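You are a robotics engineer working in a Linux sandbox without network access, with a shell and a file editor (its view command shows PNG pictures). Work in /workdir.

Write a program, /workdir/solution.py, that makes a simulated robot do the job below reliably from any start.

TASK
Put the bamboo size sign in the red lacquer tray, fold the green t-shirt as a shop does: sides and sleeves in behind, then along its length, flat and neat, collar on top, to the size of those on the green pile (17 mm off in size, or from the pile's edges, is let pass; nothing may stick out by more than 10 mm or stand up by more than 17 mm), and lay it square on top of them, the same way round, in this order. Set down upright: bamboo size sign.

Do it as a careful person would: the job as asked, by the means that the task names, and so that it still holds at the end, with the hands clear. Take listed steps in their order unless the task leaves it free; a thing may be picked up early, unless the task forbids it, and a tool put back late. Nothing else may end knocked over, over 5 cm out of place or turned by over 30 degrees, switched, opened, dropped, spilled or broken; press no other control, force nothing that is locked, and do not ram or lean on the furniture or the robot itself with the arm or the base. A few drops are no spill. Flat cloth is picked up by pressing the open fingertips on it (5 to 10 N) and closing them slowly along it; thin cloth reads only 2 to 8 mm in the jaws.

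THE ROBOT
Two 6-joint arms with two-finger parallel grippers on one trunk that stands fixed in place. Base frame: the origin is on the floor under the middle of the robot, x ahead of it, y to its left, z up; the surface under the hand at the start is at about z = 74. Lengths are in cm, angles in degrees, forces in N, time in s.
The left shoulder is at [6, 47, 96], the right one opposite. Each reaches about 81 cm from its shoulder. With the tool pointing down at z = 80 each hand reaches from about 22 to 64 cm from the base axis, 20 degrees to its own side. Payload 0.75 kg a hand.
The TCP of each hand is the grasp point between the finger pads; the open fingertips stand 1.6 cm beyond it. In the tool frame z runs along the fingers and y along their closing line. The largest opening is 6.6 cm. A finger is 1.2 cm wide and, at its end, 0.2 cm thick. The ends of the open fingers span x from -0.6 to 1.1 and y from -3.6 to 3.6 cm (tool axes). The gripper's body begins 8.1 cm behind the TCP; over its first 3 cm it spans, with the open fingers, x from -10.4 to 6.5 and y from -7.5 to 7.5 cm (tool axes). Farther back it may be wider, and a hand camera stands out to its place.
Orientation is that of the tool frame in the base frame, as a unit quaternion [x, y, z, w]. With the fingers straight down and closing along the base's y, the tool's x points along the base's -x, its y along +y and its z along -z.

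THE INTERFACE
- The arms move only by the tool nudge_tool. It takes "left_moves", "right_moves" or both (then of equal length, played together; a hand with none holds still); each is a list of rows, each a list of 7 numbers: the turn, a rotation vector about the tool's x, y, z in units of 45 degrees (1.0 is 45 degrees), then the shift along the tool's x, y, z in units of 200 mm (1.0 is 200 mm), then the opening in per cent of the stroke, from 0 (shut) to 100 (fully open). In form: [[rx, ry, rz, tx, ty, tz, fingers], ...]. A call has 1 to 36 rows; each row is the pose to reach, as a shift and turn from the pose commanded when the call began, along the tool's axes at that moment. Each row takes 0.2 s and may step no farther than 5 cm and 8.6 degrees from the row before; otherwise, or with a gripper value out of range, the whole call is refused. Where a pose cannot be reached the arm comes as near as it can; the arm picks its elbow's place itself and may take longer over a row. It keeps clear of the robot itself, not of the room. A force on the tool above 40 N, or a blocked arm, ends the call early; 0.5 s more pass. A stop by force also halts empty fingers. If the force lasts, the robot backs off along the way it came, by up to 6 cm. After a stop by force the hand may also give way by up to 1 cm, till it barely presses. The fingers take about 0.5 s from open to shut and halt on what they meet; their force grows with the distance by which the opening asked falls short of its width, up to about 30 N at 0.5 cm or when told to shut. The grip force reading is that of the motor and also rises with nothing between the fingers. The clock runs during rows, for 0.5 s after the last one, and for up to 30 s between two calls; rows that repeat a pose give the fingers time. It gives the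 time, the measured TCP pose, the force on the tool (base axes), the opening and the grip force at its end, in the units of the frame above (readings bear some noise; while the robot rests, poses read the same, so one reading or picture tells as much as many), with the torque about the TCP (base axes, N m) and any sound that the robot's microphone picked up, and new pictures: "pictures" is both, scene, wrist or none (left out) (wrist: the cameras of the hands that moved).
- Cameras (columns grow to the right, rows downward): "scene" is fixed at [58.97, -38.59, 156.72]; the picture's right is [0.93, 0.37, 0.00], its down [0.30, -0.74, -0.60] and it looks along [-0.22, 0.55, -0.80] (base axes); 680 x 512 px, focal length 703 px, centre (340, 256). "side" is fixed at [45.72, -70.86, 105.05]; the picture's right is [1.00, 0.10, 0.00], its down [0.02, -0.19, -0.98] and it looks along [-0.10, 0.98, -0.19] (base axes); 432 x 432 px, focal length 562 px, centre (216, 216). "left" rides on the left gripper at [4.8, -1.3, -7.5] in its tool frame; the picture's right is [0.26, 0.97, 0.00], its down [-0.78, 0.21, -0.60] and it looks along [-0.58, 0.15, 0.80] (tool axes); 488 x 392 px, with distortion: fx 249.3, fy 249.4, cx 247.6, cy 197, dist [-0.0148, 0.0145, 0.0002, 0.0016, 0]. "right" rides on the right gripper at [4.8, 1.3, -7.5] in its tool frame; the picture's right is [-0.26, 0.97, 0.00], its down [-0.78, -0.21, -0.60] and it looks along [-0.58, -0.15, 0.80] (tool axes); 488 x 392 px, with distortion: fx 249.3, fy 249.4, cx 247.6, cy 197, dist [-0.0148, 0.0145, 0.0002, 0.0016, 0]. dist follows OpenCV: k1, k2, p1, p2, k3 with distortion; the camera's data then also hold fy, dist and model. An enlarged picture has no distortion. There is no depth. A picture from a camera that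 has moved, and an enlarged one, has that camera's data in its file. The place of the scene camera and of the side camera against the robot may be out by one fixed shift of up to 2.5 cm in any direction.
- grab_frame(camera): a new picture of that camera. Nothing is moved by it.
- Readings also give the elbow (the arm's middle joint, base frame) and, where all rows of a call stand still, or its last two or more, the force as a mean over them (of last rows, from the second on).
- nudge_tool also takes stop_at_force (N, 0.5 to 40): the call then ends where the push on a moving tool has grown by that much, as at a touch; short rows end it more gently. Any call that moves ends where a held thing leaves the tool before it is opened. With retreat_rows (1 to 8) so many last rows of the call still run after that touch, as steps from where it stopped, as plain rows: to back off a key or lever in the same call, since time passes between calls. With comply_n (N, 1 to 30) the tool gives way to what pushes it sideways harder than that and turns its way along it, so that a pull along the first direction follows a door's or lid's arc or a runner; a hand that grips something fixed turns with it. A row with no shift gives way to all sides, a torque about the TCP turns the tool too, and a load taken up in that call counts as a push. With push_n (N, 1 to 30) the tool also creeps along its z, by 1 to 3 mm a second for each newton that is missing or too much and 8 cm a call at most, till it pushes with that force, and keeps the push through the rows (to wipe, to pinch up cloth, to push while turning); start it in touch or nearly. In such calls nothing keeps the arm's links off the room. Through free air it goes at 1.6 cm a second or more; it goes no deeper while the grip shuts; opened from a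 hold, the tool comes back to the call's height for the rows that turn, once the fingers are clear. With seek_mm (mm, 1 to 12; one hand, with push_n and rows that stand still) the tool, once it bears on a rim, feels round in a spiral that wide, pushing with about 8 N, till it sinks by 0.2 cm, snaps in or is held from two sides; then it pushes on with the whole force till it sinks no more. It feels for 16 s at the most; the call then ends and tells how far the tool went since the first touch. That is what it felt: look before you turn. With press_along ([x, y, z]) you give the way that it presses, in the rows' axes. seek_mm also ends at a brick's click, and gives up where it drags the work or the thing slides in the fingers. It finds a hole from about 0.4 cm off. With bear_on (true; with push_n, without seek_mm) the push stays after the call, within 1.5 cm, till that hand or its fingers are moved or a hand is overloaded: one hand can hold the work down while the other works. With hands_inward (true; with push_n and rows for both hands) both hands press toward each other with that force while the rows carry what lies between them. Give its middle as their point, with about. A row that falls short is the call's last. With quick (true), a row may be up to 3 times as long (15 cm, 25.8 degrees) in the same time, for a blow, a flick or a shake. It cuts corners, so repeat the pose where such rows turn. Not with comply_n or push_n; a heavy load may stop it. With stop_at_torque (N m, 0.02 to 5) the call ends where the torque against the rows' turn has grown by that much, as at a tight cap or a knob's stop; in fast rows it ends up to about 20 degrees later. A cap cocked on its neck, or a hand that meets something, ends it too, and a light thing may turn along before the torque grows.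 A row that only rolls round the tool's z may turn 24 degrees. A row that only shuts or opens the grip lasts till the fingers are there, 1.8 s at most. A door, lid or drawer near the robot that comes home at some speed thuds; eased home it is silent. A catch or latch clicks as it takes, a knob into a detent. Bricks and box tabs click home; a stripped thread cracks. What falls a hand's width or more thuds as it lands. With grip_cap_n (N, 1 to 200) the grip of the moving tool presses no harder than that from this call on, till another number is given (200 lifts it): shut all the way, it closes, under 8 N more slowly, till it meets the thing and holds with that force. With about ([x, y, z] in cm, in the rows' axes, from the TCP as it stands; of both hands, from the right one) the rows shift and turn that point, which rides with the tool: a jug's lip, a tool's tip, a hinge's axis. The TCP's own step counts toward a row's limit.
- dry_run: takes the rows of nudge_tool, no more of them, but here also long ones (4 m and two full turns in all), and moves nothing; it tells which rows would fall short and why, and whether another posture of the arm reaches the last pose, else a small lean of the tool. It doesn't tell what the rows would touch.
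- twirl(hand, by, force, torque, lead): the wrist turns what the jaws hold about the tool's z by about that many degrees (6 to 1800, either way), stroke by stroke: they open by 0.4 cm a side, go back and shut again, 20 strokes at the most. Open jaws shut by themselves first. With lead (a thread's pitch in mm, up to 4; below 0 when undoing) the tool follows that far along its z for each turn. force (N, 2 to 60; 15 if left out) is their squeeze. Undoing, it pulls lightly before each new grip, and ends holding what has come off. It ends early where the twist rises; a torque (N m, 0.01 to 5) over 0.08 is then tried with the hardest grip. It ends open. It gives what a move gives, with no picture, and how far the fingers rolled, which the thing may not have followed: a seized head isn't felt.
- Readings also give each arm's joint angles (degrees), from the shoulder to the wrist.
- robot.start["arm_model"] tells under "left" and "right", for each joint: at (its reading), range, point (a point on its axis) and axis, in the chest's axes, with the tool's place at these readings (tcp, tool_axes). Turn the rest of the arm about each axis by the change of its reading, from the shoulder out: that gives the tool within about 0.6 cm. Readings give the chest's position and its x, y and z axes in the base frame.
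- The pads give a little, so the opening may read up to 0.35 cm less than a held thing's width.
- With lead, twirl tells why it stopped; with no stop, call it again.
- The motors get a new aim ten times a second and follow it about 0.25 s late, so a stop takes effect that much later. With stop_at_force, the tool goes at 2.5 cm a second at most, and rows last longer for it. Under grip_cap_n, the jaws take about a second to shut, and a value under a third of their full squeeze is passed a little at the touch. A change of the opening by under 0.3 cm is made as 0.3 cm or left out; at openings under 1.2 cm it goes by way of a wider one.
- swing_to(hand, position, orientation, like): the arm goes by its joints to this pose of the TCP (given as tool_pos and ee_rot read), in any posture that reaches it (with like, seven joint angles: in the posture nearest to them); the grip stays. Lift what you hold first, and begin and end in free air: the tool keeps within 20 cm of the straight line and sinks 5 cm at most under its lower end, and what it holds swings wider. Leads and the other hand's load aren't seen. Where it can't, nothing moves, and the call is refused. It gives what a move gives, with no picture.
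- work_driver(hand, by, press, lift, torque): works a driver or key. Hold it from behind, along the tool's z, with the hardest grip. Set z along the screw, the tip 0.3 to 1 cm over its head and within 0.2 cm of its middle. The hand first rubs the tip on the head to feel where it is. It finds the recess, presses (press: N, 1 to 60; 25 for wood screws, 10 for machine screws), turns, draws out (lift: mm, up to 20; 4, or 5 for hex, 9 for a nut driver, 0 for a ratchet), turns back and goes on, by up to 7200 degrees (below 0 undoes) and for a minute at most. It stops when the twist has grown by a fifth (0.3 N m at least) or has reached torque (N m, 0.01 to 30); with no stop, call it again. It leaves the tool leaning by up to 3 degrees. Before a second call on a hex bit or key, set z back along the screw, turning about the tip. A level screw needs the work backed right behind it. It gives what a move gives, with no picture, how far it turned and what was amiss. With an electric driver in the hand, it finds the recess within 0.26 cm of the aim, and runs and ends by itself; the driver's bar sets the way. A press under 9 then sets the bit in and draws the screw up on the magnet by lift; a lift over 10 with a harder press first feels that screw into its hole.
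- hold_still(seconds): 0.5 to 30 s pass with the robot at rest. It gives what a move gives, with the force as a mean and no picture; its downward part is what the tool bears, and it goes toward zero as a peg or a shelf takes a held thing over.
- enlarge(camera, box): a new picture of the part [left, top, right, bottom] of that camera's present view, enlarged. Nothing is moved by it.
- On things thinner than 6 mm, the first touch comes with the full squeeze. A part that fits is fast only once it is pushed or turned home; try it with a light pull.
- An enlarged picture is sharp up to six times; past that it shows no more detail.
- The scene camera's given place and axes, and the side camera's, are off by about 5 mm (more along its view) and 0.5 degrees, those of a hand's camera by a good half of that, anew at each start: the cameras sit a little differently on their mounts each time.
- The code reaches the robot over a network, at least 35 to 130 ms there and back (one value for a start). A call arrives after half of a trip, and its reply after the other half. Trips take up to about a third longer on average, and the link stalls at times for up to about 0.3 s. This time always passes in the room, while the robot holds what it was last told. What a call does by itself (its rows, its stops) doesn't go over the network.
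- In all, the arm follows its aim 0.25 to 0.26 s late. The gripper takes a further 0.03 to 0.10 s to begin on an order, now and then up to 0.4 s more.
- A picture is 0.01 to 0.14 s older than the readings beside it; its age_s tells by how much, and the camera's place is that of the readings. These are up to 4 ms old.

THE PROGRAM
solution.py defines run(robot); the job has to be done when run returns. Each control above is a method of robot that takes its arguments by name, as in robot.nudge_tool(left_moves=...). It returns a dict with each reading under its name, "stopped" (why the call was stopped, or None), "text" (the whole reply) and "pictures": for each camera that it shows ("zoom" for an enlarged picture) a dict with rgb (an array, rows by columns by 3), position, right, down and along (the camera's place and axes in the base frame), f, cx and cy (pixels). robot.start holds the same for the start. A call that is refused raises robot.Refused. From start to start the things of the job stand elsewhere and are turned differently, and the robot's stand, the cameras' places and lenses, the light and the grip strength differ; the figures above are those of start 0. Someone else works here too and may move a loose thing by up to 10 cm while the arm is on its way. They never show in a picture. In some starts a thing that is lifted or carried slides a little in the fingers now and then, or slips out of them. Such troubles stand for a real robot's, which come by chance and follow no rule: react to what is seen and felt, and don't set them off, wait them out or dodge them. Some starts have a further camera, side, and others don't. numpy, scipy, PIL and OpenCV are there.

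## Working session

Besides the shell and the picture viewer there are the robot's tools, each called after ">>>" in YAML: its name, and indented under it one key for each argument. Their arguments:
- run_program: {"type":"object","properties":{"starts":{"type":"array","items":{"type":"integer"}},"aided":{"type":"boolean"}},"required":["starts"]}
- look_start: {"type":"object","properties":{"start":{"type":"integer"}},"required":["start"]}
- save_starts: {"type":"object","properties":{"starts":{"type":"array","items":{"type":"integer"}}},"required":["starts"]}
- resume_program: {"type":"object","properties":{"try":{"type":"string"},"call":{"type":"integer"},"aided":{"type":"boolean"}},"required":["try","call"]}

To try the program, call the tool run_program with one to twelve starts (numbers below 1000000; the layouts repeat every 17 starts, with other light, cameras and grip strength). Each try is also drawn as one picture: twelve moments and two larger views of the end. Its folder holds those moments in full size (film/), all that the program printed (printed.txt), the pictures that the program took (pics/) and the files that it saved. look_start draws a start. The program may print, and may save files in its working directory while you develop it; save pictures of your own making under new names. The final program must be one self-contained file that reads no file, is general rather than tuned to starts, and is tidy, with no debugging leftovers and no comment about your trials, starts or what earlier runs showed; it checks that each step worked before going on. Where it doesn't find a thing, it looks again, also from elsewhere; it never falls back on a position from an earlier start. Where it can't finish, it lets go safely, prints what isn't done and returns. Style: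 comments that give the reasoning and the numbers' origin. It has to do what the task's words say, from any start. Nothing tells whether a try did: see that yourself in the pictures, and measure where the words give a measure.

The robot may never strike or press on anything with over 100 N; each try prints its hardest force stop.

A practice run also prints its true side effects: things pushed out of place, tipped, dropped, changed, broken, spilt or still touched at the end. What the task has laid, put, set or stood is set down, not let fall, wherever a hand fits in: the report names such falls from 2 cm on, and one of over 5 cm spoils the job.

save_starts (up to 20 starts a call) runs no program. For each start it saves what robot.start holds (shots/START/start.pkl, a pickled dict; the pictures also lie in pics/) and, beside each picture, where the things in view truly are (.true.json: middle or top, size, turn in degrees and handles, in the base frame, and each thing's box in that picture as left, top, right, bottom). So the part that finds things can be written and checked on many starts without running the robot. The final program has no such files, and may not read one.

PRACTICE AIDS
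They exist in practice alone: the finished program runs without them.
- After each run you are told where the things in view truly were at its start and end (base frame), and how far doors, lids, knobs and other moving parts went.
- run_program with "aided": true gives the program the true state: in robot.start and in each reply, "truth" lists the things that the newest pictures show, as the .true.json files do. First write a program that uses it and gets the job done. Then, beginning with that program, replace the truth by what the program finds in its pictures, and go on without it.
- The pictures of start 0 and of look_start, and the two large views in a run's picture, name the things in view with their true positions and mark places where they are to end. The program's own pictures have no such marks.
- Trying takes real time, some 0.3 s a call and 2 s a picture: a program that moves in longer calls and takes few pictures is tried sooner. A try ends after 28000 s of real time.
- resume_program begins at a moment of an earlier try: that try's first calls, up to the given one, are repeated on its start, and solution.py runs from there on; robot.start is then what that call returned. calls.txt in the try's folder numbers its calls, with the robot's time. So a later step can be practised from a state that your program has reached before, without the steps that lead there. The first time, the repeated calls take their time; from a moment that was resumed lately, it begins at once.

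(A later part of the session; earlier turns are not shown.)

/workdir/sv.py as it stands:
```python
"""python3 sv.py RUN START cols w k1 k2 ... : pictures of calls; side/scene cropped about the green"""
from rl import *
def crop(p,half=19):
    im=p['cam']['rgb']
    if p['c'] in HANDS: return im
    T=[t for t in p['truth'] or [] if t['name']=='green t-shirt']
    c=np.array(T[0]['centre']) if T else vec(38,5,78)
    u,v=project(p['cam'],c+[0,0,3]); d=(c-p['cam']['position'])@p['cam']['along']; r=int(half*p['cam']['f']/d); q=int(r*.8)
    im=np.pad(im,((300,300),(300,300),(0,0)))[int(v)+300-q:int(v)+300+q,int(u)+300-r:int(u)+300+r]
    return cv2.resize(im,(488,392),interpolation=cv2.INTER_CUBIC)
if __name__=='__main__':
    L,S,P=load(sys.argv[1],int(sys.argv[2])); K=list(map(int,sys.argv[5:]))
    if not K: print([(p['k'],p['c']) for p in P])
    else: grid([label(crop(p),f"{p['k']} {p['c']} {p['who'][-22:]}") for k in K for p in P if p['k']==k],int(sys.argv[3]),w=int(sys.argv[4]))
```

```bash
cd /workdir && wc p3_job.py && sed -n 1,380p p3_job.py
```

```text
  466  3444 28065 p3_job.py
# ---------------------------------------------------------------- the job

# From these poses the two hand cameras together see the pile, the tray and all the work.
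LOOKOUT = {"left": (vec(31, 39, 116), down(-90)), "right": (vec(40, -37, 114), down(78))}
HAND_ERROR = (0.6, 2.5)    # cm and degrees by which a hand is truly off its reading
SCENE_ERROR = (1.3, 0.5)   # the same for the scene camera
KNOWN_ERROR = (0.05, 0.1)  # what is left once a camera has been fitted at that very pose

LAYER = 0.4                # thickness of the cloth
NECK, COLLAR = 43.8, 45.3  # from the hem to the back of the neck, and to the collar's tips
STRIP_WIDTH = FOLDED_WIDTH - 0.9
HEM_WIDTH = STRIP_WIDTH - 0.8  # the lower half is a little narrower, so that it stays hidden
SIDES = {"left": 1, "right": -1}
P = dict(skew=20, arc=0.6, hem_lean=45, hem_more=1.3, sleeve_more=-1.0, sleeve_z=1.8, hem_z=1.3, drop=3.2, wipe_up=0.8,
         hem_depth=3.0, hem_step=0.4, hem_most=15, gap=-0.7, spread=0.2, end_y=6.0, end_tilt=32,
         step=1.3, most=28, depth=4.2, force=5, wide=6.5, pull=0.2, bulge=1.0, end_z=2.2, end_tip=-8, end=0.0, dip=3.2, comb=7, speed=10, wipe=4.0, wipe_z=0.4, open=3,
         push_z=0.9, push_lean=30, pile_y=22.5, same=True)


class Job:
    def __init__(self, robot):
        self.robot, self.arms = robot, Arms(robot)
        self.grey, self.errors, self.views = {}, {}, []
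        self.shirt, self.tray, self.sign = flat_shirt(), tray_shape(), sign_shape(PILE_TOP)
        self.pile = [folded_shirt(PILE_TOP), folded_shirt(PILE_TOP - 2.1)]
        self.middle, self.tries = None, 0

    # ------------------------------------------------------------ looking

    def view(self, camera, fitted=False):
        picture = self.robot.grab_frame(camera=camera)["pictures"][camera]
        grey = self.grey.setdefault(camera, table_colour(picture))
        pivot = self.arms.tip(camera) if camera in HANDS else vec(*picture["position"])
        if fitted and camera in self.errors:
            return View(picture, grey, pivot, KNOWN_ERROR, self.errors[camera])
        return View(picture, grey, pivot, HAND_ERROR if camera in HANDS else SCENE_ERROR)

    def look(self, cameras=HANDS):
        arms = self.arms
        arms.travel({hand: [(*LOOKOUT[hand], STROKE)] for hand in HANDS}, hold=2)
        for hand in HANDS:
            if np.linalg.norm(arms.tip(hand) - LOOKOUT[hand][0]) > 1.8:  # more than sag and friction
                arms.settle(hand, *LOOKOUT[hand])
        self.views = [self.view(camera, fitted=True) for camera in cameras]

    def survey(self):
        """Find everything, and fit the cameras to it: the known outlines show how each is off."""
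        cameras = (*HANDS, "scene")
        self.look(cameras)
        note('match', search(self.views, self.shirt, range(-40, 41, 5), step=1),
             search(self.views[::2], self.pile[0], range(-30, 31, 6)),
             search(self.views[::2], self.tray, range(-180, 0, 10)))
        self.pile[1].pose = self.pile[0].pose + (1, -0.7, -2)
        note('seen', adjust(self.views, [self.shirt, self.tray, *self.pile]))
        for camera, view in zip(cameras, self.views):
            view.expected, view.spread = view.error.copy(), np.repeat(KNOWN_ERROR, 3)
            self.errors[camera] = view.expected
        note('errors', *self.errors.values())
        note('poses', self.shirt.pose, self.tray.pose, *(p.pose for p in self.pile))
        # The pile stands in the front half of a table that is 55 cm deep.
        self.middle = self.pile[0].pose[0] + 11.2

    def hand_error(self, hand, shapes):
        """Where the fingertips truly are against the shapes, less where they are read."""
        view = self.view(hand)
        seen = adjust([view], [], shapes, scales=(1.2, 0.6, 0.3, 0.2))
        note('hand error', hand, view.error, seen)
        return view.error[:3]

    # ------------------------------------------------------------ the sign

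    def plan_placing(self):
        """The lean of the grip on the sign, and the sign's place and yaw in the tray.

        The hand leans in the sign's own plane, which keeps the pads flat on it, brings a far
        tray within reach and keeps the hand's body from standing out behind the tray."""
        tray = self.tray
        yaw = wrap(tray.yaw + 90, 180) - 90
        behind = (tray.points @ tray.axes().T)[:, 0].max() + tray.pose[0]
        choices = []
        for angle in (20, 30, 40):
            for twist in (0, 10, -10, 20, -20):
                for nearer in (0, 0.6, 1.2):
                    place = tray.point(z=TABLE + 3) - nearer * heading(yaw + 90)
                    turn = lean(angle, yaw + twist) @ down(yaw + twist)
                    body = (place - 9.7 * turn[:, 2])[0] + 7.5 * abs(turn[0, 1])
                    trouble = max(1.5 - spare_reach("left", place, turn), 0) + max(body - behind, 0)
                    choices.append((10 * trouble + nearer + abs(twist) / 12 + angle / 30, angle, yaw + twist, place))
        return min(choices, key=lambda choice: choice[0])[1:]

    def move_sign(self):
        arms, sign = self.arms, self.sign
        note('sign match', search(self.views[::2], sign, range(-180, 0, 10)), adjust(self.views, [sign]), sign.pose)
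        angle, _, _ = self.plan_placing()
        yaw = wrap(sign.yaw + 90, 180) - 90
        grip = sign.point(z=PILE_TOP + 2.2) + 0.5 * heading(yaw)
        turn = lean(angle, yaw) @ down(yaw)
        arms.travel({"left": [(grip + 8 * UP - 4 * heading(yaw), turn, STROKE)]}, hold=2)
        view = self.view("left")
        note('sign near', adjust([view], [sign], self.pile, drift=(0.5, 0.5, 3)), sign.pose, view.error)
        self.offset = -view.error[:3]
        grip = sign.point(z=PILE_TOP + 2.2) + 0.5 * heading(yaw) - view.error[:3] + arms.lag("left")
        arms.move({"left": [(grip + 5 * UP,), (grip,)]})
        self.view('left')
        arms.move({"left": [(None, None, 0)]})
        held = arms.tip("left")[2] - PILE_TOP
        arms.shift({"left": 3 * UP})
        note('sign width', arms.width('left'), held)
        if not 2.4 < arms.width("left") < 3.4:
            raise Failed("the sign is not in the hand")
        _, yaw, place = self.plan_placing()
        turn = lean(angle, yaw) @ down(yaw)
        arms.move({"left": [(at(place, arms.aim["left"][0][2] - 0.5) + 0.5 * heading(yaw), turn)]}, hold=1)
        views = [self.view("left"), self.view("right", fitted=True), self.view("scene", fitted=True)]
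        note('tray', adjust(views, [self.tray], scales=(1.2, 0.6, 0.3, 0.2), drift=(0.3, 0.3, 2)), self.tray.pose, views[0].error)
        _, yaw, place = self.plan_placing()
        turn = lean(angle, yaw) @ down(yaw)
        place = at(place - views[0].error[:3], TABLE + TRAY_FLOOR + held) + 0.5 * heading(yaw)
        arms.move({"left": [(place + 4 * UP, turn), (place + 1.3 * UP,)]}, speed=8)
        arms.shift({"left": -1.3 * UP}, rows=4, hold=2, push_n=2)
        arms.move({"left": [(None, None, 5.5)]})
        arms.shift({"left": 9 * UP})
        self.look((*HANDS, "scene"))
        placed = sign_shape(TABLE + TRAY_FLOOR)
        note('placed', search(self.views, placed, range(-180, 0, 10)), adjust(self.views, [placed]), placed.pose)

    # ------------------------------------------------------------ handling cloth

    def hover(self, grips, opening, shapes=None, height=2.5):
        """Bring the hands over their grips (tip, turn). Returns for each what has to be added to
        a true place to get its reading."""
        arms = self.arms
        arms.travel({hand: [(tip + (height + 7) * UP, turn, opening)] for hand, (tip, turn) in grips.items()})
        arms.move({hand: [(tip + height * UP,)] for hand, (tip, _) in grips.items()}, hold=1)
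        return {hand: -at(self.hand_error(hand, shapes), 0) if shapes else np.zeros(3) for hand in grips}

    def press(self, tips, force):
        """From a hover, go over the places `tips` (as read) and press down."""
        arms = self.arms
        # The last 1.2 cm are crept along the fingers, which may lean.
        steps = {hand: at(tip - arms.tip(hand), -1.8) + 1.2 * at(arms.aim[hand][1][:, 2], 0) / arms.aim[hand][1][2, 2]
                 for hand, tip in tips.items()}
        arms.shift(steps, rows=2, hold=3 + force, push_n=force)

    def shut(self, ways, force, rows):
        arms = self.arms
        if not arms.move(ways, rows=rows, push_n=force):
            arms.move({hand: [(None, None, 0)] for hand in ways})

    def check_grip(self, hands, least):
        """Empty jaws read 0, one layer about 0.2 cm and two 0.33 cm. With too little, let go again."""
        arms = self.arms
        if any(arms.width(hand) > 0.42 for hand in hands):  # the jaws may still be on their way
            arms.move({hand: [(None,)] for hand in hands})
        if any(arms.width(hand) < least for hand in hands):
            arms.shift({hand: 1.5 * UP for hand in hands})
            arms.move({hand: [(None, None, 5)] for hand in hands})
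            arms.shift({hand: 7 * UP for hand in hands})
            raise Missed("the cloth is not in the jaws")

    def pinch(self, grips, shapes):
        """Pinch up a ridge of flat cloth."""
        offsets = self.hover(grips, 3.6 + 0.4 * self.tries, shapes)
        self.press({hand: grips[hand][0] + offsets[hand] for hand in grips}, 7)
        self.shut({hand: [(self.arms.aim[hand][0] - 0.1 * UP, None, 0)] for hand in grips}, 7, rows=5)
        return offsets

    def clamp(self, edges, shapes, depth, step, most, thickness=LAYER, force=4):
        """Take edges (point, outward bearing, hand's turn) flat between the pads.

        One fingertip presses on the cloth `depth` inside the edge and stays there. The other
        slides in along the table and turns the edge up; the hand leans, by `most` degrees at most,
        to keep that one lower by `step`. Unlike a pinched ridge, this leaves no doubled cloth."""
        arms = self.arms
        opening = min(depth + 2.2, STROKE)

        def pose(hand, share):
            point, out, turn = edges[hand]
            half = opening * (1 - share) / 2
            angle = min(np.arctan2(step, 2 * half), np.radians(most))
            tip = at(point + (half * np.cos(angle) - depth) * heading(out), TABLE + half * np.sin(angle))
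            return within_reach(hand, tip, lean(np.degrees(angle), out + 180) @ turn)

        grips = {hand: pose(hand, 0) for hand in edges}
        offsets = self.hover(grips, opening, shapes, height=2.3 + thickness / 2)
        self.press({hand: grips[hand][0] + offsets[hand] for hand in edges}, force)
        snap(*edges)
        # The arm trails its aim by half a centimetre.
        self.shut({hand: [(arms.aim[hand][0] + pose(hand, s)[0] - grips[hand][0] - 0.5 * heading(edges[hand][1]), pose(hand, s)[1], opening * (1 - s))
                          for s in np.arange(1, 7) / 6] for hand in edges}, force, rows=1)
        snap(*edges)
        return offsets

    def carry(self, ways, speed=12, **options):
        """Carry cloth through (tip, turn) poses."""
        self.arms.move({hand: [within_reach(hand, *pose) for pose in way] for hand, way in ways.items()}, speed, **options)

    def slide(self, touches, yaws, centre, stages, thickness):
        """Turn and shift the cloth on the table with the shut fingertips pressed on it.

        `stages` lists the turn so far and where `centre` then is."""
        arms = self.arms
        self.hover({hand: within_reach(hand, touches[hand] + thickness * UP, down(yaws[hand])) for hand in HANDS}, 0, height=2)
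        self.press(touches, 3)
        between = (touches["left"] + touches["right"]) / 2
        ways = {}
        for hand, touch in touches.items():
            # The hands aim 0.8 cm farther apart each, or their lag would push up a wrinkle.
            arm = touch - centre + 0.8 * heading(bearing(touch - between))
            ways[hand] = [(at(place + about(UP, angle) @ arm, arms.aim[hand][0][2]), down(yaws[hand] + angle))
                          for angle, place in stages]
        self.carry(ways, speed=14, rows=2, push_n=3)
        arms.shift({hand: 6 * UP for hand in HANDS}, speed=20)

    def let_go(self, wipes, opening=2.4):
        """Open, and leave along the cloth, so that the trailing finger lays the held bit flat."""
        arms = self.arms
        arms.move({hand: [(None, None, opening)] for hand in wipes})
        snap('side')
        self.carry({hand: [(arms.aim[hand][0] + step, arms.aim[hand][1]) for step in (wipe, 1.2 * wipe + 7 * UP)]
                    for hand, wipe in wipes.items()})

    def shirt_part(self, wanted):
        """Fit one part of the flat outline alone: a wrinkle elsewhere then doesn't matter."""
        part = self.shirt.part(wanted)
        lay_along(part, cloth_outline(self.views, self.pile, TABLE + 0.25, TABLE + 0.25))
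        seen = adjust(self.views, [part], self.pile, scales=(1.2, 0.6, 0.3, 0.2), drift=(2, 2, 5))[0]
        note('part', part.pose, seen)
        return part

    # ------------------------------------------------------------ folding

    def turn_shirt(self):
        """Slide the flat shirt round till its collar points left."""
        shirt = self.shirt
        note('shirt', search(self.views, shirt, range(-40, 41, 5), step=1), adjust(self.views, [shirt], self.pile), shirt.pose)
        centre = shirt.point(22.5)
        along = next((a for a in range(36, 16, -1) if np.linalg.norm((shirt.point(a, 16) - SHOULDER["left"])[:2]) < 71.5), 16)
        # The shirt first moves right, so that its sleeve passes the pile.
        aside = min(centre[1], -11.5)
        stages = [((90 - shirt.yaw) * s, vec(np.interp(s, (0, 0.25, 0.6, 1), (centre[0], self.middle, self.middle - 1, self.middle)),
                                             np.interp(s, (0, 0.13, 0.5, 1), (centre[1], aside, aside, -8)), TABLE))
                  for s in np.arange(1, 13) / 12]
        self.slide({"left": shirt.point(along, min(16, self.middle - 26)), "right": shirt.point(8, -10)}, {"left": -70, "right": 20}, centre, stages, LAYER)
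        self.look()
        note('shirt', search(self.views, shirt, range(60, 121, 5), step=1), adjust(self.views, [shirt], self.pile), shirt.pose)

    def fold_first_side(self):
        """Lift the shirt by the near fold line and lay it on its face, away from the robot."""
        top = self.shirt_part(lambda along, across: (along > 29) & (across > -8))
        hem = self.shirt_part(lambda along, across: (along < 9) & (across > -17))
        # The folded edge comes to lie 1.25 and 0.6 cm inside the pinches: the bend takes this much.
        points = {"left": top.point(39, STRIP_WIDTH / 2 + 1.25), "right": hem.point(3.5, HEM_WIDTH / 2 + 0.6)}
        turns = {"left": down(top.yaw - 180), "right": down(hem.yaw)}
        outline = cloth_outline(self.views, self.pile, TABLE + 0.25, TABLE + 0.25)
        self.pinch({hand: within_reach(hand, points[hand] + LAYER * UP, turns[hand]) for hand in HANDS}, [outline, *self.pile])
        self.check_grip(HANDS, 0.26)
        # The cloth hangs 36 cm. The path keeps it taut, so that it is drawn flat as it lands.
        ys, turns = {"left": 11, "right": -25.8}, {"left": down(-90), "right": down(90)}
        self.carry({hand: [(at(self.arms.aim[hand][0], TABLE + 4), turns[hand]), (vec(points[hand][0], ys[hand], TABLE + 17), turns[hand])]
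                    + [(vec(x, ys[hand], TABLE + z), turns[hand]) for x, z in ((29, 32), (23.5, 39))] for hand in HANDS}, speed=18)
        path = ((25, 36), (31.5, 28.5), (39, 23.5), (47.5, 17), (54.5, 9.5), (58.5, 4), (61, 1.5))
        self.carry({hand: [(vec(x, ys[hand], TABLE + z), lean(np.interp(x, (45, 61), (0, 16)), 0) @ turns[hand]) for x, z in path]
                    for hand in HANDS}, speed=14)
        self.arms.move({hand: [(None, None, 2.4)] for hand in HANDS})
        snap('side')
        self.carry({hand: [(vec(x, ys[hand], TABLE + z), lean(32, 0) @ turns[hand]) for x, z in ((63.5, 2.4), (63, 9))] for hand in HANDS})
        self.shirt.pose = vec(62 - STRIP_WIDTH / 2, ys["right"] - 3.2, 90)
        self.look()

    def fold_second_side(self):
        """Fold the near side over, by its cuff and its hem corner, to the pile's width."""
        arms = self.arms
        sleeve = self.shirt_part(lambda along, across: across > 17)
        body = self.shirt_part(lambda along, across: (along < 23) & (across > 0))
        outline = cloth_outline(self.views, self.pile, TABLE + 0.3, TABLE + 0.4)
        far = side_of(cloth_outline(self.views, self.pile, TABLE + 0.6, TABLE + 1.1), body, -90, 1, 41)
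        note('far', far)
        fold = [body.point(along, across) for along, across in zip((1, 41), vec(HEM_WIDTH, STRIP_WIDTH) - far)]
        axis = bearing(fold[1] - fold[0])
        over = heading(axis - 90)
        depth, skew = 2.4, P['skew']
        edges = {"left": (sleeve.point(32.3, 25.15), sleeve.yaw + 90 + skew, down(sleeve.yaw - 180 + skew)),
                 "right": (body.point(2.2, 16.55), body.yaw + 90, down(body.yaw))}
        offsets = self.clamp(edges, [outline, *self.pile], depth, 0.65, 8)
        self.check_grip(HANDS, 0.1)
        ways, wipes = {}, {}
        for hand, (point, out, turn) in edges.items():
            start = point - depth * heading(out)
            radius = (fold[0] - start) @ over
            twist = -2 * wrap(out - axis - 90)
            wipes[hand] = 3.5 * heading(out + 180 + twist) + 0.3 * UP
            final, height, more = (35, P['sleeve_z'], P['sleeve_more']) if hand == "left" else (P['hem_lean'], P['hem_z'], P['hem_more'])
            ways[hand] = [(start + offsets[hand] + over * (radius + more / 2) * (1 - np.cos(np.pi * s))
                           + UP * (P['arc'] * radius * np.sin(np.pi * s) + 0.8 + (height - 0.8) * s),
                           about(UP, twist * s) @ lean(8 - (8 + final) * s, out + 180) @ turn) for s in np.arange(1, 9) / 8]
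        self.carry(ways, speed=14)
        note('ends', *(arms.tip(h) - ways[h][-1][0] for h in HANDS))
        self.let_go(wipes)
        self.shirt.pose = vec(*(fold[0] + over * STRIP_WIDTH / 2 - heading(axis))[:2], axis)
        self.look()
        snap('side')

    def measure_strip(self):
        """Set the shirt's frame on the folded strip; returns its outline and its width at both ends."""
        strip = Shape.polygon("green", [(a + COLLAR / 2 - 0.7, b) for a, b in rectangle(NECK, STRIP_WIDTH)], [TABLE + 0.6])
        match = search(self.views, strip, self.shirt.yaw + np.arange(-15, 16, 5), step=1)
        outline = cloth_outline(self.views, self.pile, TABLE + 0.4, TABLE + 1.0)
        for _ in range(2):
            left, right = side_of(outline, strip, 90, 1, 41), side_of(outline, strip, -90, 1, 41)
            ends = [strip.point(along, across) for along, across in zip((1, 41), (left - right) / 2)]
            yaw = bearing(ends[1] - ends[0])
            hem = side_of(outline, strip, 180, -7, 7).mean()
            strip.pose = vec(*(ends[0] - (1 + hem) * heading(yaw))[:2], strip.yaw + wrap(yaw - strip.yaw))
        self.shirt.pose = strip.pose
        note('strip', match, strip.pose, left + right)
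        return outline, left + right

    def turn_strip(self):
        """Slide the strip round till it lies between the arms, its collar toward the robot."""
        self.measure_strip()
        strip = self.shirt
        centre = strip.point(22.5)
        stages = [((180 - strip.yaw) * s, vec(np.interp(s, (0, 0.25, 0.5, 0.8, 1), (centre[0], 46.8, 44, 43, 31)),
                                              np.interp(s, (0, 0.4, 1), (centre[1], centre[1], -0.3)), TABLE))
                  for s in np.arange(1, 13) / 12]
        self.slide({"left": strip.point(27, 2), "right": strip.point(3, -3)}, {"left": -90, "right": 18}, centre, stages, 3 * LAYER)
        strip.pose[2] = 180
        self.look()

    def fold_in_half(self):
        """Take the hem through both flaps, and turn the hem half over onto the sleeves."""
        outline, _ = self.measure_strip()
        strip, depth = self.shirt, P['hem_depth']
        ahead = wrap(strip.yaw - 180)
        hem = side_of(outline, strip, 180, -7, 7)
        edges = {hand: (strip.point(-np.interp(-side * P['end_y'], (-7, 7), hem), -side * P['end_y']), ahead,
                        lean(P['end_tilt'], ahead - 90 * side) @ down(ahead + 90 * side)) for hand, side in SIDES.items()}
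        offsets = self.clamp(edges, [outline, *self.pile], depth, P['hem_step'], P['hem_most'], 2 * LAYER)
        self.check_grip(HANDS, 0.15)
        # Places are counted from where the neck is to lie.
        neck, end = strip.point(strip.point()[0] - 25.5), P['gap'] + depth
        path = ((strip.point()[0] - 27, 5, 2), (35, 16, 15), (28, 19, 12), (21, 20.5, 12), (13.5, 17.5, 10), (7, 12, 8), (end + 1.3, 6.5, 5), (end, P['drop'], 3))
        ways = {hand: [(neck + place * heading(ahead) + z * UP + offsets[hand] + side * (P['end_y'] + P['spread']) * heading(ahead + 90),
                        lean(angle, ahead) @ edges[hand][2]) for place, z, angle in path] for hand, side in SIDES.items()}
        self.carry({hand: way[:-1] for hand, way in ways.items()})
        self.carry({hand: way[-1:] for hand, way in ways.items()}, speed=6)
        self.let_go({hand: -3 * heading(ahead) + P['wipe_up'] * UP for hand in HANDS})
        self.arms.move({hand: [(vec(34, side * 20, TABLE + 24), lean(25, -120 * side) @ down(side * 30))] for hand, side in SIDES.items()}, speed=45, quick=True)
        self.shirt.pose = vec(*(neck + 10.5 * heading(ahead))[:2], strip.yaw)
        note('packet aim', self.shirt.pose)
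        self.look()
        snap('side')

    def measure_packet(self):
        """Set the shirt's frame on the middle of the packet; returns its outline and size."""
        packet = self.shirt
        outline = cloth_outline(self.views, self.pile, TABLE + 0.6, TABLE + 2.0)
        for _ in range(2):
            left, right = side_of(outline, packet, 90, -8, 7), side_of(outline, packet, -90, -8, 7)
            crease, neck = side_of(outline, packet, 180, -7, 7), side_of(outline, packet, 0, -2.5, 2.5).mean()
            slant = np.degrees((np.diff(left - right)[0] / 15 + np.diff(crease)[0] / 14) / 3)
            packet.pose = vec(*packet.point((neck - crease.mean()) / 2, (left - right).mean() / 2)[:2], packet.yaw + slant)
        size = vec(neck + crease.mean(), (left + right).mean())
        note('packet', packet.pose, size, left, right, crease)
        return outline, size

    def push_pile(self, goal):
        """Slide the whole pile sideways to the pose `goal`, with both open fingertips against its lowest shirt."""
        arms, pile = self.arms, self.pile[0]
        step = at(goal - pile.pose, 0)
        across = pile.local(goal)[1]
        toward = pile.yaw + 90 * np.sign(across)
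        # The push goes through the middle of the two shirts, so that they don't turn.
        middle = (pile.point() + self.pile[1].point()) / 2
        touch = at(middle - step * FOLDED_WIDTH / 2 / abs(across), TABLE + P['push_z'])
        turn = lean(P['push_lean'], toward) @ down(toward)
        start = touch - 2 * heading(toward)
        arms.travel({"left": [(start + 12 * UP, turn, STROKE)]})
        arms.move({"left": [(start + 3 * UP,)]}, hold=1)
```

```bash
cd /workdir && sed -n 381,900p p3_job.py; cat dev.py var.py
```

```text
        offset = -self.hand_error("left", self.pile) * (1, 1, 0) + arms.lag("left")
        turn = about(UP, goal[2] - pile.yaw - 2 - self.errors["left"][5]) @ turn
        arms.move({"left": [(start + offset,), (touch + offset,), (touch + offset + step, turn)]}, speed=7)
        arms.move({"left": [(start + offset + step,), (start + offset + step + 12 * UP,)]}, speed=20)
        for shirt in self.pile:
            shirt.pose = shirt.pose + step

    def fetch_pile(self):
        self.outline, self.size = self.measure_packet()
        self.home = self.pile[0].pose.copy()
        self.push_pile(vec(max(self.home[0], 31.5), P['pile_y'], self.home[2]))
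        self.look((*HANDS, "scene"))
        note('pile', adjust(self.views, self.pile, [self.outline], scales=(1.5, 0.8, 0.4, 0.2), drift=(1.5, 1.5, 6)), *(p.pose for p in self.pile))

    def return_pile(self):
        self.push_pile(self.home)
        self.look((*HANDS, "scene"))
        snap('side')

    def lay_on_pile(self):
        """Lift the packet by both ends of its crease, and draw it onto the pile over the far edge, face up."""
        arms, pile, packet = self.arms, self.pile[0], self.shirt
        outline, (length, _) = self.measure_packet() if self.tries else (self.outline, self.size)
        depth, wide = P['depth'], P['wide']
        ahead = wrap(packet.yaw - 180)
        crease = side_of(outline, packet, 180, -7, 7)

        def turn(hand, yaw):
            inward = yaw - 90 * SIDES[hand]
            if P['same']:
                return lean(17 if hand == "left" else 23, inward) @ down(yaw - 90)
            return lean(20 if hand == "left" else 41, inward) @ down(inward)

        def ways(frame, yaw, path):
            return {hand: [(frame + along * heading(yaw) + z * UP + offsets[hand] + side * (wide + P['pull']) * heading(yaw + 90),
                            lean(angle, yaw) @ turn(hand, yaw)) for along, z, angle in path] for hand, side in SIDES.items()}

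        # Places are counted from the pile's far edge.
        far, end = pile.point(FOLDED_LENGTH / 2, 0, PILE_TOP), P['end'] + 0.5 + 0.7 * depth - FOLDED_LENGTH
        offsets = dict.fromkeys(HANDS, np.zeros(3))
        at_pile = self.hover({hand: within_reach(hand, *way[0]) for hand, way in ways(far, pile.yaw, [(end, 2, 0)]).items()}, STROKE, [outline, *self.pile])
        edges = {hand: (packet.point(-np.interp(-side * wide, (-7, 7), crease), -side * wide), ahead, turn(hand, ahead)) for hand, side in SIDES.items()}
        offsets = self.clamp(edges, [outline, *self.pile], depth, P['step'], P['most'], 12 * LAYER, P['force'])
        self.check_grip(HANDS, 0.55 if self.tries < 2 else 0.15)
        hang = 23 - 0.7 * depth
        high = PILE_TOP - TABLE + hang + 2.5
        self.carry(ways(packet.point(depth - length / 2), ahead, ((-0.5, 4, -20), (-2, 13, -5), (-2, 20, 0), (2, high, 0))), speed=P['speed'])
        snap('side', 'scene')
        offsets = at_pile
        self.carry(ways(far, pile.yaw, ((2.5, hang + 2.5, 0), (2.5, hang - P['dip'], 0))), speed=P['speed'], hold=1)
        snap('side', 'scene')
        self.carry(ways(far, pile.yaw, ((2.5 - P['comb'], hang - P['dip'], 0), (end / 2 - 2, hang / 2 + 2 + P['bulge'], 0))), speed=8)
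        snap('side', 'scene')
        note('lag', *(arms.lag(h) for h in HANDS))
        offsets = {hand: at_pile[hand] + arms.lag(hand) for hand in HANDS}
        self.carry(ways(far, pile.yaw, [(end + 2.5, P['end_z'] + 2.5, P['end_tip'] * 0.7)]), speed=8)
        note('lag', *(arms.lag(h) for h in HANDS))
        offsets = {hand: at_pile[hand] + arms.lag(hand) for hand in HANDS}
        self.carry(ways(far, pile.yaw, [(end, P['end_z'], P['end_tip'])]), speed=8)
        note('lag', *(arms.lag(h) for h in HANDS))
        snap('side', 'left', 'right')
        self.let_go({hand: -P['wipe'] * heading(pile.yaw) + P['wipe_z'] * UP for hand in HANDS}, opening=P['open'])
        snap('side', 'scene')
        offsets = at_pile
        arms.move({hand: [(*way[0], 2)] for hand, way in ways(far, pile.yaw, [(2.6 - FOLDED_LENGTH, 6.5, -8)]).items()})
        arms.shift(dict.fromkeys(HANDS, -3.5 * UP), rows=3, hold=5, push_n=4)
        arms.shift(dict.fromkeys(HANDS, 6 * UP), speed=8)
        self.look((*HANDS, "scene"))
        snap('side')

    def attempt(self, step):
        for self.tries in range(4):
            try:
                return step()
            except Missed as miss:
                note(str(miss))
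                self.look()
        raise Failed("the cloth can't be gripped")


def run(robot):
    job = Job(robot)
    for step in (job.survey, job.move_sign, job.turn_shirt, job.fold_first_side, job.fold_second_side,
                 job.turn_strip, job.fold_in_half, job.fetch_pile, job.lay_on_pile, job.return_pile):
        stage(job, step.__name__)
        job.attempt(step)


# ================= development wrapper (not part of the final program)
import os, pickle, time, traceback
_f = open('log.txt', 'w') if 'runs' in os.getcwd() else None
def _log(*a): print(*a, file=_f, flush=True)
def note(*a): _log('  #', *[np.round(np.array(x, float), 2).tolist() if not isinstance(x, str) else x for x in a])
def startno(): return int(os.getcwd().split('start')[-1].split('_')[0])
class _Proxy:
    def __init__(s, r): s.r = r; s.start = r.start; s.Refused = r.Refused; s.L = [('start', {}, r.start)]; s.job = None
    def __getattr__(s, name):
        def call(**kw):
            rep = getattr(s.r, name)(**kw)
            who = [f.name for f in traceback.extract_stack()[:-1] if f.name not in ('send', '<genexpr>', 'move', '<dictcomp>', '<listcomp>', 'run', '<module>', '_run_code', '_run_module_as_main')][-3:]
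            s.L.append(('.'.join(who), kw, rep))
            if name != 'grab_frame':
                o = f"[{len(s.L)-1}] {'.'.join(who)} t={rep.get('time')}" + (f" STOP={rep['stopped']}" if rep.get('stopped') else '')
                for h in HANDS:
                    if h + '_moves' in kw or kw.get('hand') == h:
                        R = Rotation.from_quat(rep[h + '_ee_rot']).as_matrix()
                        o += f" | {h[0]} {(rep[h+'_tool_pos']+1.6*R[:,2]).round(1).tolist()} F={np.round(rep[h+'_force']).astype(int).tolist()} w={rep[h+'_width']} g={rep[h+'_gripper_force']:.0f}"
                x = [l for l in rep['text'].split('\n') if l and not l.startswith(('left_', 'right_', 'chest', 'time', 'left joints', 'right joints', 'picture'))]
                _log(o + (f'\n   TEXT {x}' if x else ''))
            return rep
        return call
_px = None
def snap(*cams):
    for c in cams:
        if c in _px.start['pictures']: _px.grab_frame(camera=c)
def stage(job, name):
    _px.job = job
    _log(f'== {name} (after call {len(_px.L)-1}) cpu={time.process_time():.1f}')
    _px.S.append((name, len(_px.L) - 1, dict(grey=dict(job.grey), errors=dict(job.errors), middle=job.middle, poses=[s.pose.copy() for s in (job.shirt, job.tray, job.sign, *job.pile)])))
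    if name == STOP_AT: raise Failed('stop here')
_run = run
def run(robot):
    global _px
    _px = _Proxy(robot); _px.S = []
    P.update(VARIANTS.get(startno(), {})); _log(P)
    try: _run(_px)
    except Exception: _log(traceback.format_exc())
    finally:
        if _f: pickle.dump((_px.L, _px.S), open('log.pkl', 'wb'))
STOP_AT = None
VARIANTS = {100: dict(), 101: dict(wide=6.9, most=22), 102: dict(step=0.8, most=20, end_tip=15), 103: dict(step=1.9, most=32, hem_step=0.7), 104: dict(depth=3.4, hem_step=0.2, hem_most=4),
 105: dict(wide=6.0, wipe=2, open=4.5), 106: dict(wide=7.2, end_tip=15), 107: dict(force=9, hem_step=0.7, hem_most=18), 108: dict(wide=7.3, end_y=6.7), 109: dict(step=1.9, depth=3.4, dip=1.5),
 110: dict(pull=-0.4), 112: dict(pull=0.8, end_tip=15, wipe=3)}
```

```bash
cd /workdir && cat mock.py && cat rl.py && cat ed.py && ls runs | tail -30
```

```text
"""stand-in with drawn pictures: catches exceptions, refused rows, joint limits and near collisions before a slow real run"""
import os,sys,numpy as np,cv2,kin,itertools
from c2 import *
def box(x,y,z,n=(3,3,2)): return np.array(list(itertools.product(*[np.linspace(*r,k) for r,k in zip((x,y,z),n)])))
BODY=np.vstack([box((-2.5,2.5),(-7.5,7.5),(-11.1,-8.1),(3,7,2)),box((3.5,6.5),(-2.3,2.3),(-9.5,-7)),box((-10.4,-3),(-2.5,2.5),(-14,-8.1),(4,3,3)),box((-3.5,3.5),(-3,3),(-21,-11),(3,3,4))])
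class Mock:
    class Refused(Exception): pass
    def __init__(s,i):
        s.start=start(i); s.t=0; s.o={h:100 for h in HANDS}; s.T=true_shapes(truth(i)); s.stage=''; s.worst={}
        s.P={h:(np.array(s.start[h+'_tool_pos'],float),Rotation.from_quat(s.start[h+'_ee_rot']).as_matrix()) for h in HANDS}; s.P0=dict(s.P)
        s.J={h:kin.joints(h,*s.P[h]) for h in HANDS}; s.wall=round((s.T[1].pose[0]-33.3)/5)*5+72.5
        s.fing={h:cv2.morphologyEx((s.start['pictures'][h]['rgb'].max(2)<70).astype(np.uint8),cv2.MORPH_OPEN,np.ones((7,7)))>0 for h in HANDS}
        for h in HANDS: s.fing[h][:100]=0
    def rep(s):
        r=dict(s.start); r.update(time=round(s.t,1),stopped=None,text='',pictures={})
        for h,(p,R) in s.P.items():
            p=p.copy(); p[2]+=max(0,74.1-(p+1.6*R[:,2])[2]); r[h+'_gripper_force']=25.
            r[h+'_tool_pos']=list(p); r[h+'_ee_rot']=list(Rotation.from_matrix(R).as_quat()); r[h+'_width']=max(2.9 if 'sign' in s.stage else 1.0 if 'pile' in s.stage else .4,s.o[h]*.066)
        return r
    def low(s,k,v):
        k=(s.stage,k); s.worst[k]=min(s.worst.get(k,1e9),v)
        if os.environ.get('K')==' '.join(k) and v<2.5: print(k[1],round(v,1),*[((p+1.6*R[:,2]).round(1).tolist(),R[:,2].round(2).tolist()) for p,R in s.P.values()])
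    def check(s,hands):
        B={h:s.P[h][0]+BODY@s.P[h][1].T+UP*max(0,74-(s.P[h][0]+1.6*s.P[h][1][:,2])[2]) for h in HANDS}
        s.low('hands',cKDTree(B['left']).query(B['right'])[0].min()-1)
        for h in hands:
            p,R=s.P[h]; j=kin.joints(h,p,R); alt=j+[0,0,0,180,-2*j[4],180]
            C=[s.J[h]+wrap(x-s.J[h]) for x in (j,alt)]; j=min(C,key=lambda x:abs(x-s.J[h]).sum())
            os.environ.get('J')==s.stage+h[0] and print(j.round(),(p+1.6*R[:,2]).round(1),R[:,2].round(2)); s.low(h[0]+' jump',(45-abs(j-s.J[h]).max())/5); s.J[h]=j
            s.low(h[0]+' j4',(175-abs(j[3]))/4); s.low(h[0]+' j6',(175-abs(j[5]))/4); s.low(h[0]+' j5',min(126-j[4],j[4]+105)/2); s.low(h[0]+' sing',abs(j[4])/5)
            s.low(h[0]+' reach',G['spare_reach'](h,p+1.6*R[:,2],R)+1.2)
            b=B[h]; s.low(h[0]+' table',b[:,2].min()-74); s.low(h[0]+' wall',s.wall-b[:,0].max()); s.low(h[0]+' platform',np.maximum(b[:,0]-17.5,b[:,2]-83.3).min())
            for n,t,d,z in (('pile',s.T[1],(12,10.5),78.2),('sign',s.T[4],(4.5,1.5),s.T[4].levels[-1])):
                s.low(h[0]+' '+n,np.maximum((abs(t.local(b))-d).max(1),b[:,2]-z).min())
    def nudge_tool(s,left_moves=None,right_moves=None,quick=False,**kw):
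        k=3 if quick else 1; M={h:m for h,m in (('left',left_moves),('right',right_moves)) if m is not None}; P0=dict(s.P)
        n,=set(map(len,M.values())); assert 1<=n<=36
        for i in range(n):
            for h in M:
                m=np.array(M[h][i]); p0,R0=P0[h]; p=p0+R0@m[3:6]*20; R=R0@Rotation.from_rotvec(m[:3]*np.pi/4).as_matrix()
                assert np.linalg.norm(p-s.P[h][0])<=5*k and np.degrees(Rotation.from_matrix(R.T@s.P[h][1]).magnitude())<=8.6*k,'row too long'
                s.P[h]=(p,R); s.o[h]=m[6]
            s.check(M)
        if 'push_n' in kw and 'sign' not in s.stage:
            for h in M:
                p,R=s.P[h]; s.P[h]=(p+R[:,2]*((81 if s.stage=='lay_on_pile' and p[1]>12 else 74.1)-.11*kw['push_n']-(p+1.6*R[:,2])[2])/R[2,2],R)
        s.t+=.2*n+.6; return s.rep()
    def grab_frame(s,camera):
        pic=dict(s.start['pictures'][camera])
        if camera in HANDS:
            M=s.P[camera][1]@s.P0[camera][1].T; pic['position']=s.P[camera][0]+M@(pic['position']-s.P0[camera][0])
            for k in('right','down','along'): pic[k]=M@pic[k]
        im=np.full_like(pic['rgb'],160); A=np.column_stack([pic[k] for k in('right','down','along')])
        for t in (s.T[3],s.T[2],s.T[1],s.T[0],s.T[4]):
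            for z in np.linspace(t.levels[0],t.levels[-1],12):
                d=(np.column_stack([t.points@t.axes().T+t.pose[:2],np.full(len(t.points),z)])-pic['position'])@A; d=d[d[:,2]>1]
                if len(d)>2: cv2.fillPoly(im,[np.int32((d[:,:2]/d[:,2:]*pic['f']+[pic['cx']-.5,pic['cy']-.5])*8)],{'green':(75,130,90),'red':(130,50,45),'wood':(190,150,90)}[t.colour],shift=3)
        if camera in HANDS: im[s.fing[camera]]=35
        pic['rgb']=im; r=s.rep(); r['pictures']={camera:pic}; return r
    def hold_still(s,seconds): s.t+=seconds; return s.rep()
    def swing_to(s,hand,position,orientation,like=None): s.P[hand]=(np.array(position),Rotation.from_quat(orientation).as_matrix()); s.t+=1; return s.rep()
    def advance(s,job):
        T=s.T; pile=T[1]
        def cut(lo,hi,pose): T[0]=Shape.polygon('green',[p for k,p in enumerate([(a,np.clip(b,lo,hi)) for a,b in flat_shirt().points[::3]]) ] and dedupe([(a,np.clip(b,lo,hi)) for a,b in flat_shirt().points[::3]]),[74.4]); T[0].pose=vec(*pose)
        if s.moved<3: return
        if s.stage=='move_sign': T[4]=sign_shape(74.5); T[4].pose=T[3].pose
        if s.stage=='turn_shirt': T[0].pose=vec(job.middle,-30.5,88)
        if s.stage=='fold_first_side': cut(-9.4,30,(52.6,-29,91))
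        if s.stage=='fold_second_side': cut(-9.4,9.4,(52.6,-29,91))
        if s.stage=='turn_strip': cut(-9.4,9.4,(54.4,-0.5,179))
        if s.stage=='fold_in_half': T[0]=folded_shirt(76.6); T[0].pose=job.shirt.pose+[.5,.5,2]
        if s.stage in('fetch_pile','return_pile'): T[1].pose[:]=job.pile[0].pose; T[2].pose[:]=job.pile[1].pose
        if s.stage=='lay_on_pile': T[0]=folded_shirt(80.8); T[0].pose=pile.pose
def dedupe(P): return [p for p,q in zip(P,[(1e9,1e9)]+P) if np.hypot(p[0]-q[0],p[1]-q[1])>.01]
if __name__=='__main__':
  for i in map(int,sys.argv[2:]):
    G={}; exec(compile(open('solution.py').read(),'solution.py','exec'),G); G['startno']=lambda:i; G['STOP_AT']=None; m=Mock(i%17); m.moved=0
    if sys.argv[1]=='q': G['_log']=lambda *a: sys.exit(a[0][-700:]) if 'Traceback' in str(a[0]) else None
    st,lk,nt=G['stage'],G['Job'].look,m.nudge_tool
    def stage(job,name): m.stage=name; m.moved=0; st(job,name)
    def look(job,*a,**k): m.advance(job); return lk(job,*a,**k)
    def nudge(**k): m.moved+=1; return nt(**k)
    G['stage']=stage; G['Job'].look=look; m.nudge_tool=nudge
    G['run'](m); print(i,'sim time',round(m.t),{' '.join(k):round(float(v),1) for k,v in m.worst.items() if v<1.8})
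"""read a run's log"""
import pickle,glob,sys,os
from c2 import *
from vis import top,project
def load(run,i):
    d=sorted(glob.glob(f'runs/{int(run):03}_start{i}'))[0]
    L,S=pickle.load(open(d+'/log.pkl','rb')); out=[]; last={}
    for k,(who,kw,rep) in enumerate(L):
        last={**last,**rep}
        for c,cam in (rep.get('pictures') or {}).items(): out.append(dict(k=k,c=c,cam=cam,truth=rep.get('truth'),r=last,who=who))
    return L,S,out
def starts(run): return sorted(int(d.split('start')[-1]) for d in glob.glob(f'runs/{int(run):03}_start*'))
def grid(ims,cols,name='v/a.jpg',w=None):
    if w: ims=[cv2.resize(i,(w,int(w*i.shape[0]/i.shape[1])),interpolation=cv2.INTER_AREA) for i in ims]
    H=max(i.shape[0] for i in ims); W=max(i.shape[1] for i in ims)
    ims=[np.pad(i,((0,H-i.shape[0]),(0,W-i.shape[1]),(0,0))) for i in ims]
    ims+=[np.zeros_like(ims[0])]*(-len(ims)%cols)
    Image.fromarray(np.vstack([np.hstack(ims[k:k+cols]) for k in range(0,len(ims),cols)])).save(name,quality=88)
def label(im,t):
    im=np.ascontiguousarray(im); cv2.putText(im,str(t),(4,im.shape[0]-6),0,.55,(255,255,255),3); cv2.putText(im,str(t),(4,im.shape[0]-6),0,.55,(200,0,0),1); return im
def mkview(p,st=None,fitted=False):
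    c=p['c']; g=st['grey'][c] if st and c in st['grey'] else table_colour(p['cam'])
    piv=tip(p['r'],c) if c in HANDS else np.array(p['cam']['position'],float)
    if fitted: return View(p['cam'],g,piv,(.03,.05),st['errors'][c])
    return View(p['cam'],g,piv,(.6,2.5) if c in HANDS else (1.3,.5))

def tp(v,**k):
    o,ax=v.camera(); cam={**v.picture,'position':o,'right':ax[:,0],'down':ax[:,1],'along':ax[:,2]}; return top(cam,**k)
def rep(f,a,b):
    s=open(f).read(); assert s.count(a)==1,(a,s.count(a)); open(f,'w').write(s.replace(a,b))
def between(f,a,b,new):
    s=open(f).read(); i=s.index(a); j=s.index(b,i+1); open(f,'w').write(s[:i]+new+s[j:])
014_start5
014_start50
014_start51
014_start56
014_start6
014_start68
015_start0
015_start18
015_start19
015_start29
015_start39
015_start44
015_start5
015_start50
015_start51
015_start56
015_start6
015_start68
016_start100
016_start101
016_start102
016_start103
016_start104
016_start105
016_start106
016_start107
016_start108
016_start109
016_start110
016_start112
```

```bash
cd /workdir && cat tops.py who.py ends.py fin.py; cat runs/*016*100*/log.txt 2>/dev/null | head -5; ls runs/$(ls runs | tail -1)
```

```text
"""python3 tops.py RUN scale stage,stage starts... : top views at the lookout after each stage"""
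from rl import *
run=int(sys.argv[1]); s=float(sys.argv[2]); names=sys.argv[3].split(','); ims=[]
I=list(map(int,sys.argv[4:])) or starts(run)
for n in names:
  for i in I:
    L,S,P=load(run,i); st=S[1][2]
    k=[j for j,x in enumerate(S) if n in x[0]]
    Q=[]
    if k:
        lo=S[k[0]][1]; hi=S[k[0]+1][1] if k[0]+1<len(S) else 1e9
        Q=[p for p in P if lo<p['k']<=hi and 'look' in p['who'] and p['c'] in HANDS][-2:]
    if len(Q)<2: ims.append(np.zeros((9,9,3),np.uint8)); continue
    y0,y1=(-36,22) if n in('first','second','turn_shirt') else (-8,50) if n in('lay','pat','return') else (-26,32)
    A,B=[tp(mkview(p,st,True),s=s,x0=16,x1=72,y0=y0,y1=y1,z=78.2 if n in('lay','pat','return') else 74.8) for p in Q]
    c=int((y1+(8 if n in('first','second','turn_shirt') else 22))*s); A[:,c:]=B[:,c:]; ims.append(label(A,f'{i} {n}'))
grid(ims,min(len(I),max(1,int(1950/(58*s)))))
"""python3 who.py RUN cols w 'who:cam:index,...' starts : pictures chosen by caller name"""
from sv import *
run=int(sys.argv[1]); ims=[]
for i in list(map(int,sys.argv[5:])) or starts(run):
    L,S,P=load(run,i)
    for spec in sys.argv[4].split(','):
        w,c,n,*h=spec.split(':'); Q=[p for p in P if w in p['who'] and p['c']==c]
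        try: p=Q[int(n)]; ims.append(label(crop(p,*map(float,h)),f"{i} #{p['k']}"))
        except IndexError: ims.append(np.zeros((392,488,3),np.uint8))
grid(ims,int(sys.argv[2]),w=int(sys.argv[3]))
"""python3 ends.py RUN cols 'who:cam:index,...' [starts] : views rectified in the true pile frame, with its outline"""
from rl import *
run=int(sys.argv[1]); ims=[]; s=float(os.environ.get('S',15)); Z=float(os.environ.get('Z',79.5))
for i in list(map(int,sys.argv[4:])) or starts(run):
    L,S,P=load(run,i); st=S[1][2]
    for spec in sys.argv[3].split(','):
        w,c,n=spec.split(':'); Q=[p for p in P if w in p['who'] and p['c']==c]
        if not Q: continue
        p=Q[int(n)]; pl=[t for q in P if q['k']<=p['k']+3 for t in q['truth'] or [] if t['name']=='folded green t-shirt' and t['centre'][2]>76][-1]
        v=mkview(p,st,'look' in w or c=='scene'); o,ax=v.camera(); cam={**v.picture,'position':o,'right':ax[:,0],'down':ax[:,1],'along':ax[:,2]}
        A,B=np.meshgrid(np.arange(15,-15,-1/s),np.arange(13,-13,-1/s),indexing='ij'); y=pl['yaw']+90
        uv=(project(cam,at(pl['centre'],Z)+A[...,None]*heading(y)+B[...,None]*heading(y+90))-.5).astype(np.float32)
        im=cv2.remap(cam['rgb'],uv[...,0],uv[...,1],cv2.INTER_CUBIC); g=np.median(im[100:-100,100:-100,1]); im=np.clip((im-.45*g)*170/(.55*g),0,255).astype(np.uint8)
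        cv2.rectangle(im,(int((13-9.45)*s),int((15-11.45)*s)),(int((13+9.45)*s),int((15+11.45)*s)),(255,0,0),1)
        ims.append(label(im,f'{i} {c}'))
grid(ims,int(sys.argv[2]))
"""python3 fin.py RUN : final shirt against the pile's frame (truth)"""
from rl import *
import re
run=int(sys.argv[1])
for i in starts(run):
    L,S,P=load(run,i)
    def last(n,top=None,k=1e9):
        Q=[t for p in P if p['k']<=k for t in p['truth'] or [] if t['name']==n and (top is None or t['centre'][2]>76)]; return Q[-1]
    t=last('green t-shirt'); p=last('folded green t-shirt',1)
    y=p['yaw']+90; A=np.array([heading(y)[:2],heading(y+90)[:2]]).T; f=lambda q:(np.array(q)[...,:2]-p['centre'][:2])@A
    c=f(t['corners']); c=c[np.argsort(np.arctan2(*(c-c.mean(0)).T[::-1])%(2*np.pi))]  # far-left, near-left, near-right, far-right
    ax=(c[0]+c[3]-c[1]-c[2])/2
    txt=open(f'runs/{run:03}_start{i}/log.txt').read()
    w=re.findall(r'lay_on_pile.check_grip.*?w=([\d.]+).*?w=([\d.]+)',txt); w2=re.findall(r'fold_in_half.carry.*?w=([\d.]+).*?w=([\d.]+)',txt)[:1]
    print(f"{i} FL{c[0].round(1)} FR{c[3].round(1)} NL{c[1].round(1)} NR{c[2].round(1)} neck{f(t['neck']).round(1)} ctr{f(t['centre']).round(1)} yaw {bearing(ax):.0f} top {t['top_z']-78.2:.1f} grip {' '.join(map('/'.join,w))} hem {' '.join(map('/'.join,w2))}")
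{'skew': 20, 'arc': 0.6, 'hem_lean': 45, 'hem_more': 1.3, 'sleeve_more': -1.0, 'sleeve_z': 1.8, 'hem_z': 1.3, 'drop': 3.2, 'wipe_up': 0.8, 'hem_depth': 3.0, 'hem_step': 0.4, 'hem_most': 15, 'gap': -0.7, 'spread': 0.2, 'end_y': 6.0, 'end_tilt': 32, 'step': 1.3, 'most': 28, 'depth': 4.2, 'force': 5, 'wide': 6.5, 'pull': 0.2, 'bulge': 1.0, 'end_z': 2.2, 'end_tip': -8, 'end': 0.0, 'dip': 3.2, 'comb': 7, 'speed': 10, 'wipe': 4.0, 'wipe_z': 0.4, 'open': 3, 'push_z': 0.9, 'push_lean': 30, 'pile_y': 22.5, 'same': True}
== survey (after call 0) cpu=0.3
[1] survey.look.travel t=2.2 | l [30.9, 39.0, 115.7] F=[-2, 0, -5] w=6.61 g=0 | r [39.8, -37.2, 113.4] F=[-5, -1, -5] w=6.61 g=0
  # match 0.58 0.67 0.69
  # seen [1.0, 1.0, 0.82, 0.46]
calls.txt
film
film.png
log.pkl
log.txt
pics
printed.txt
solution.py
```

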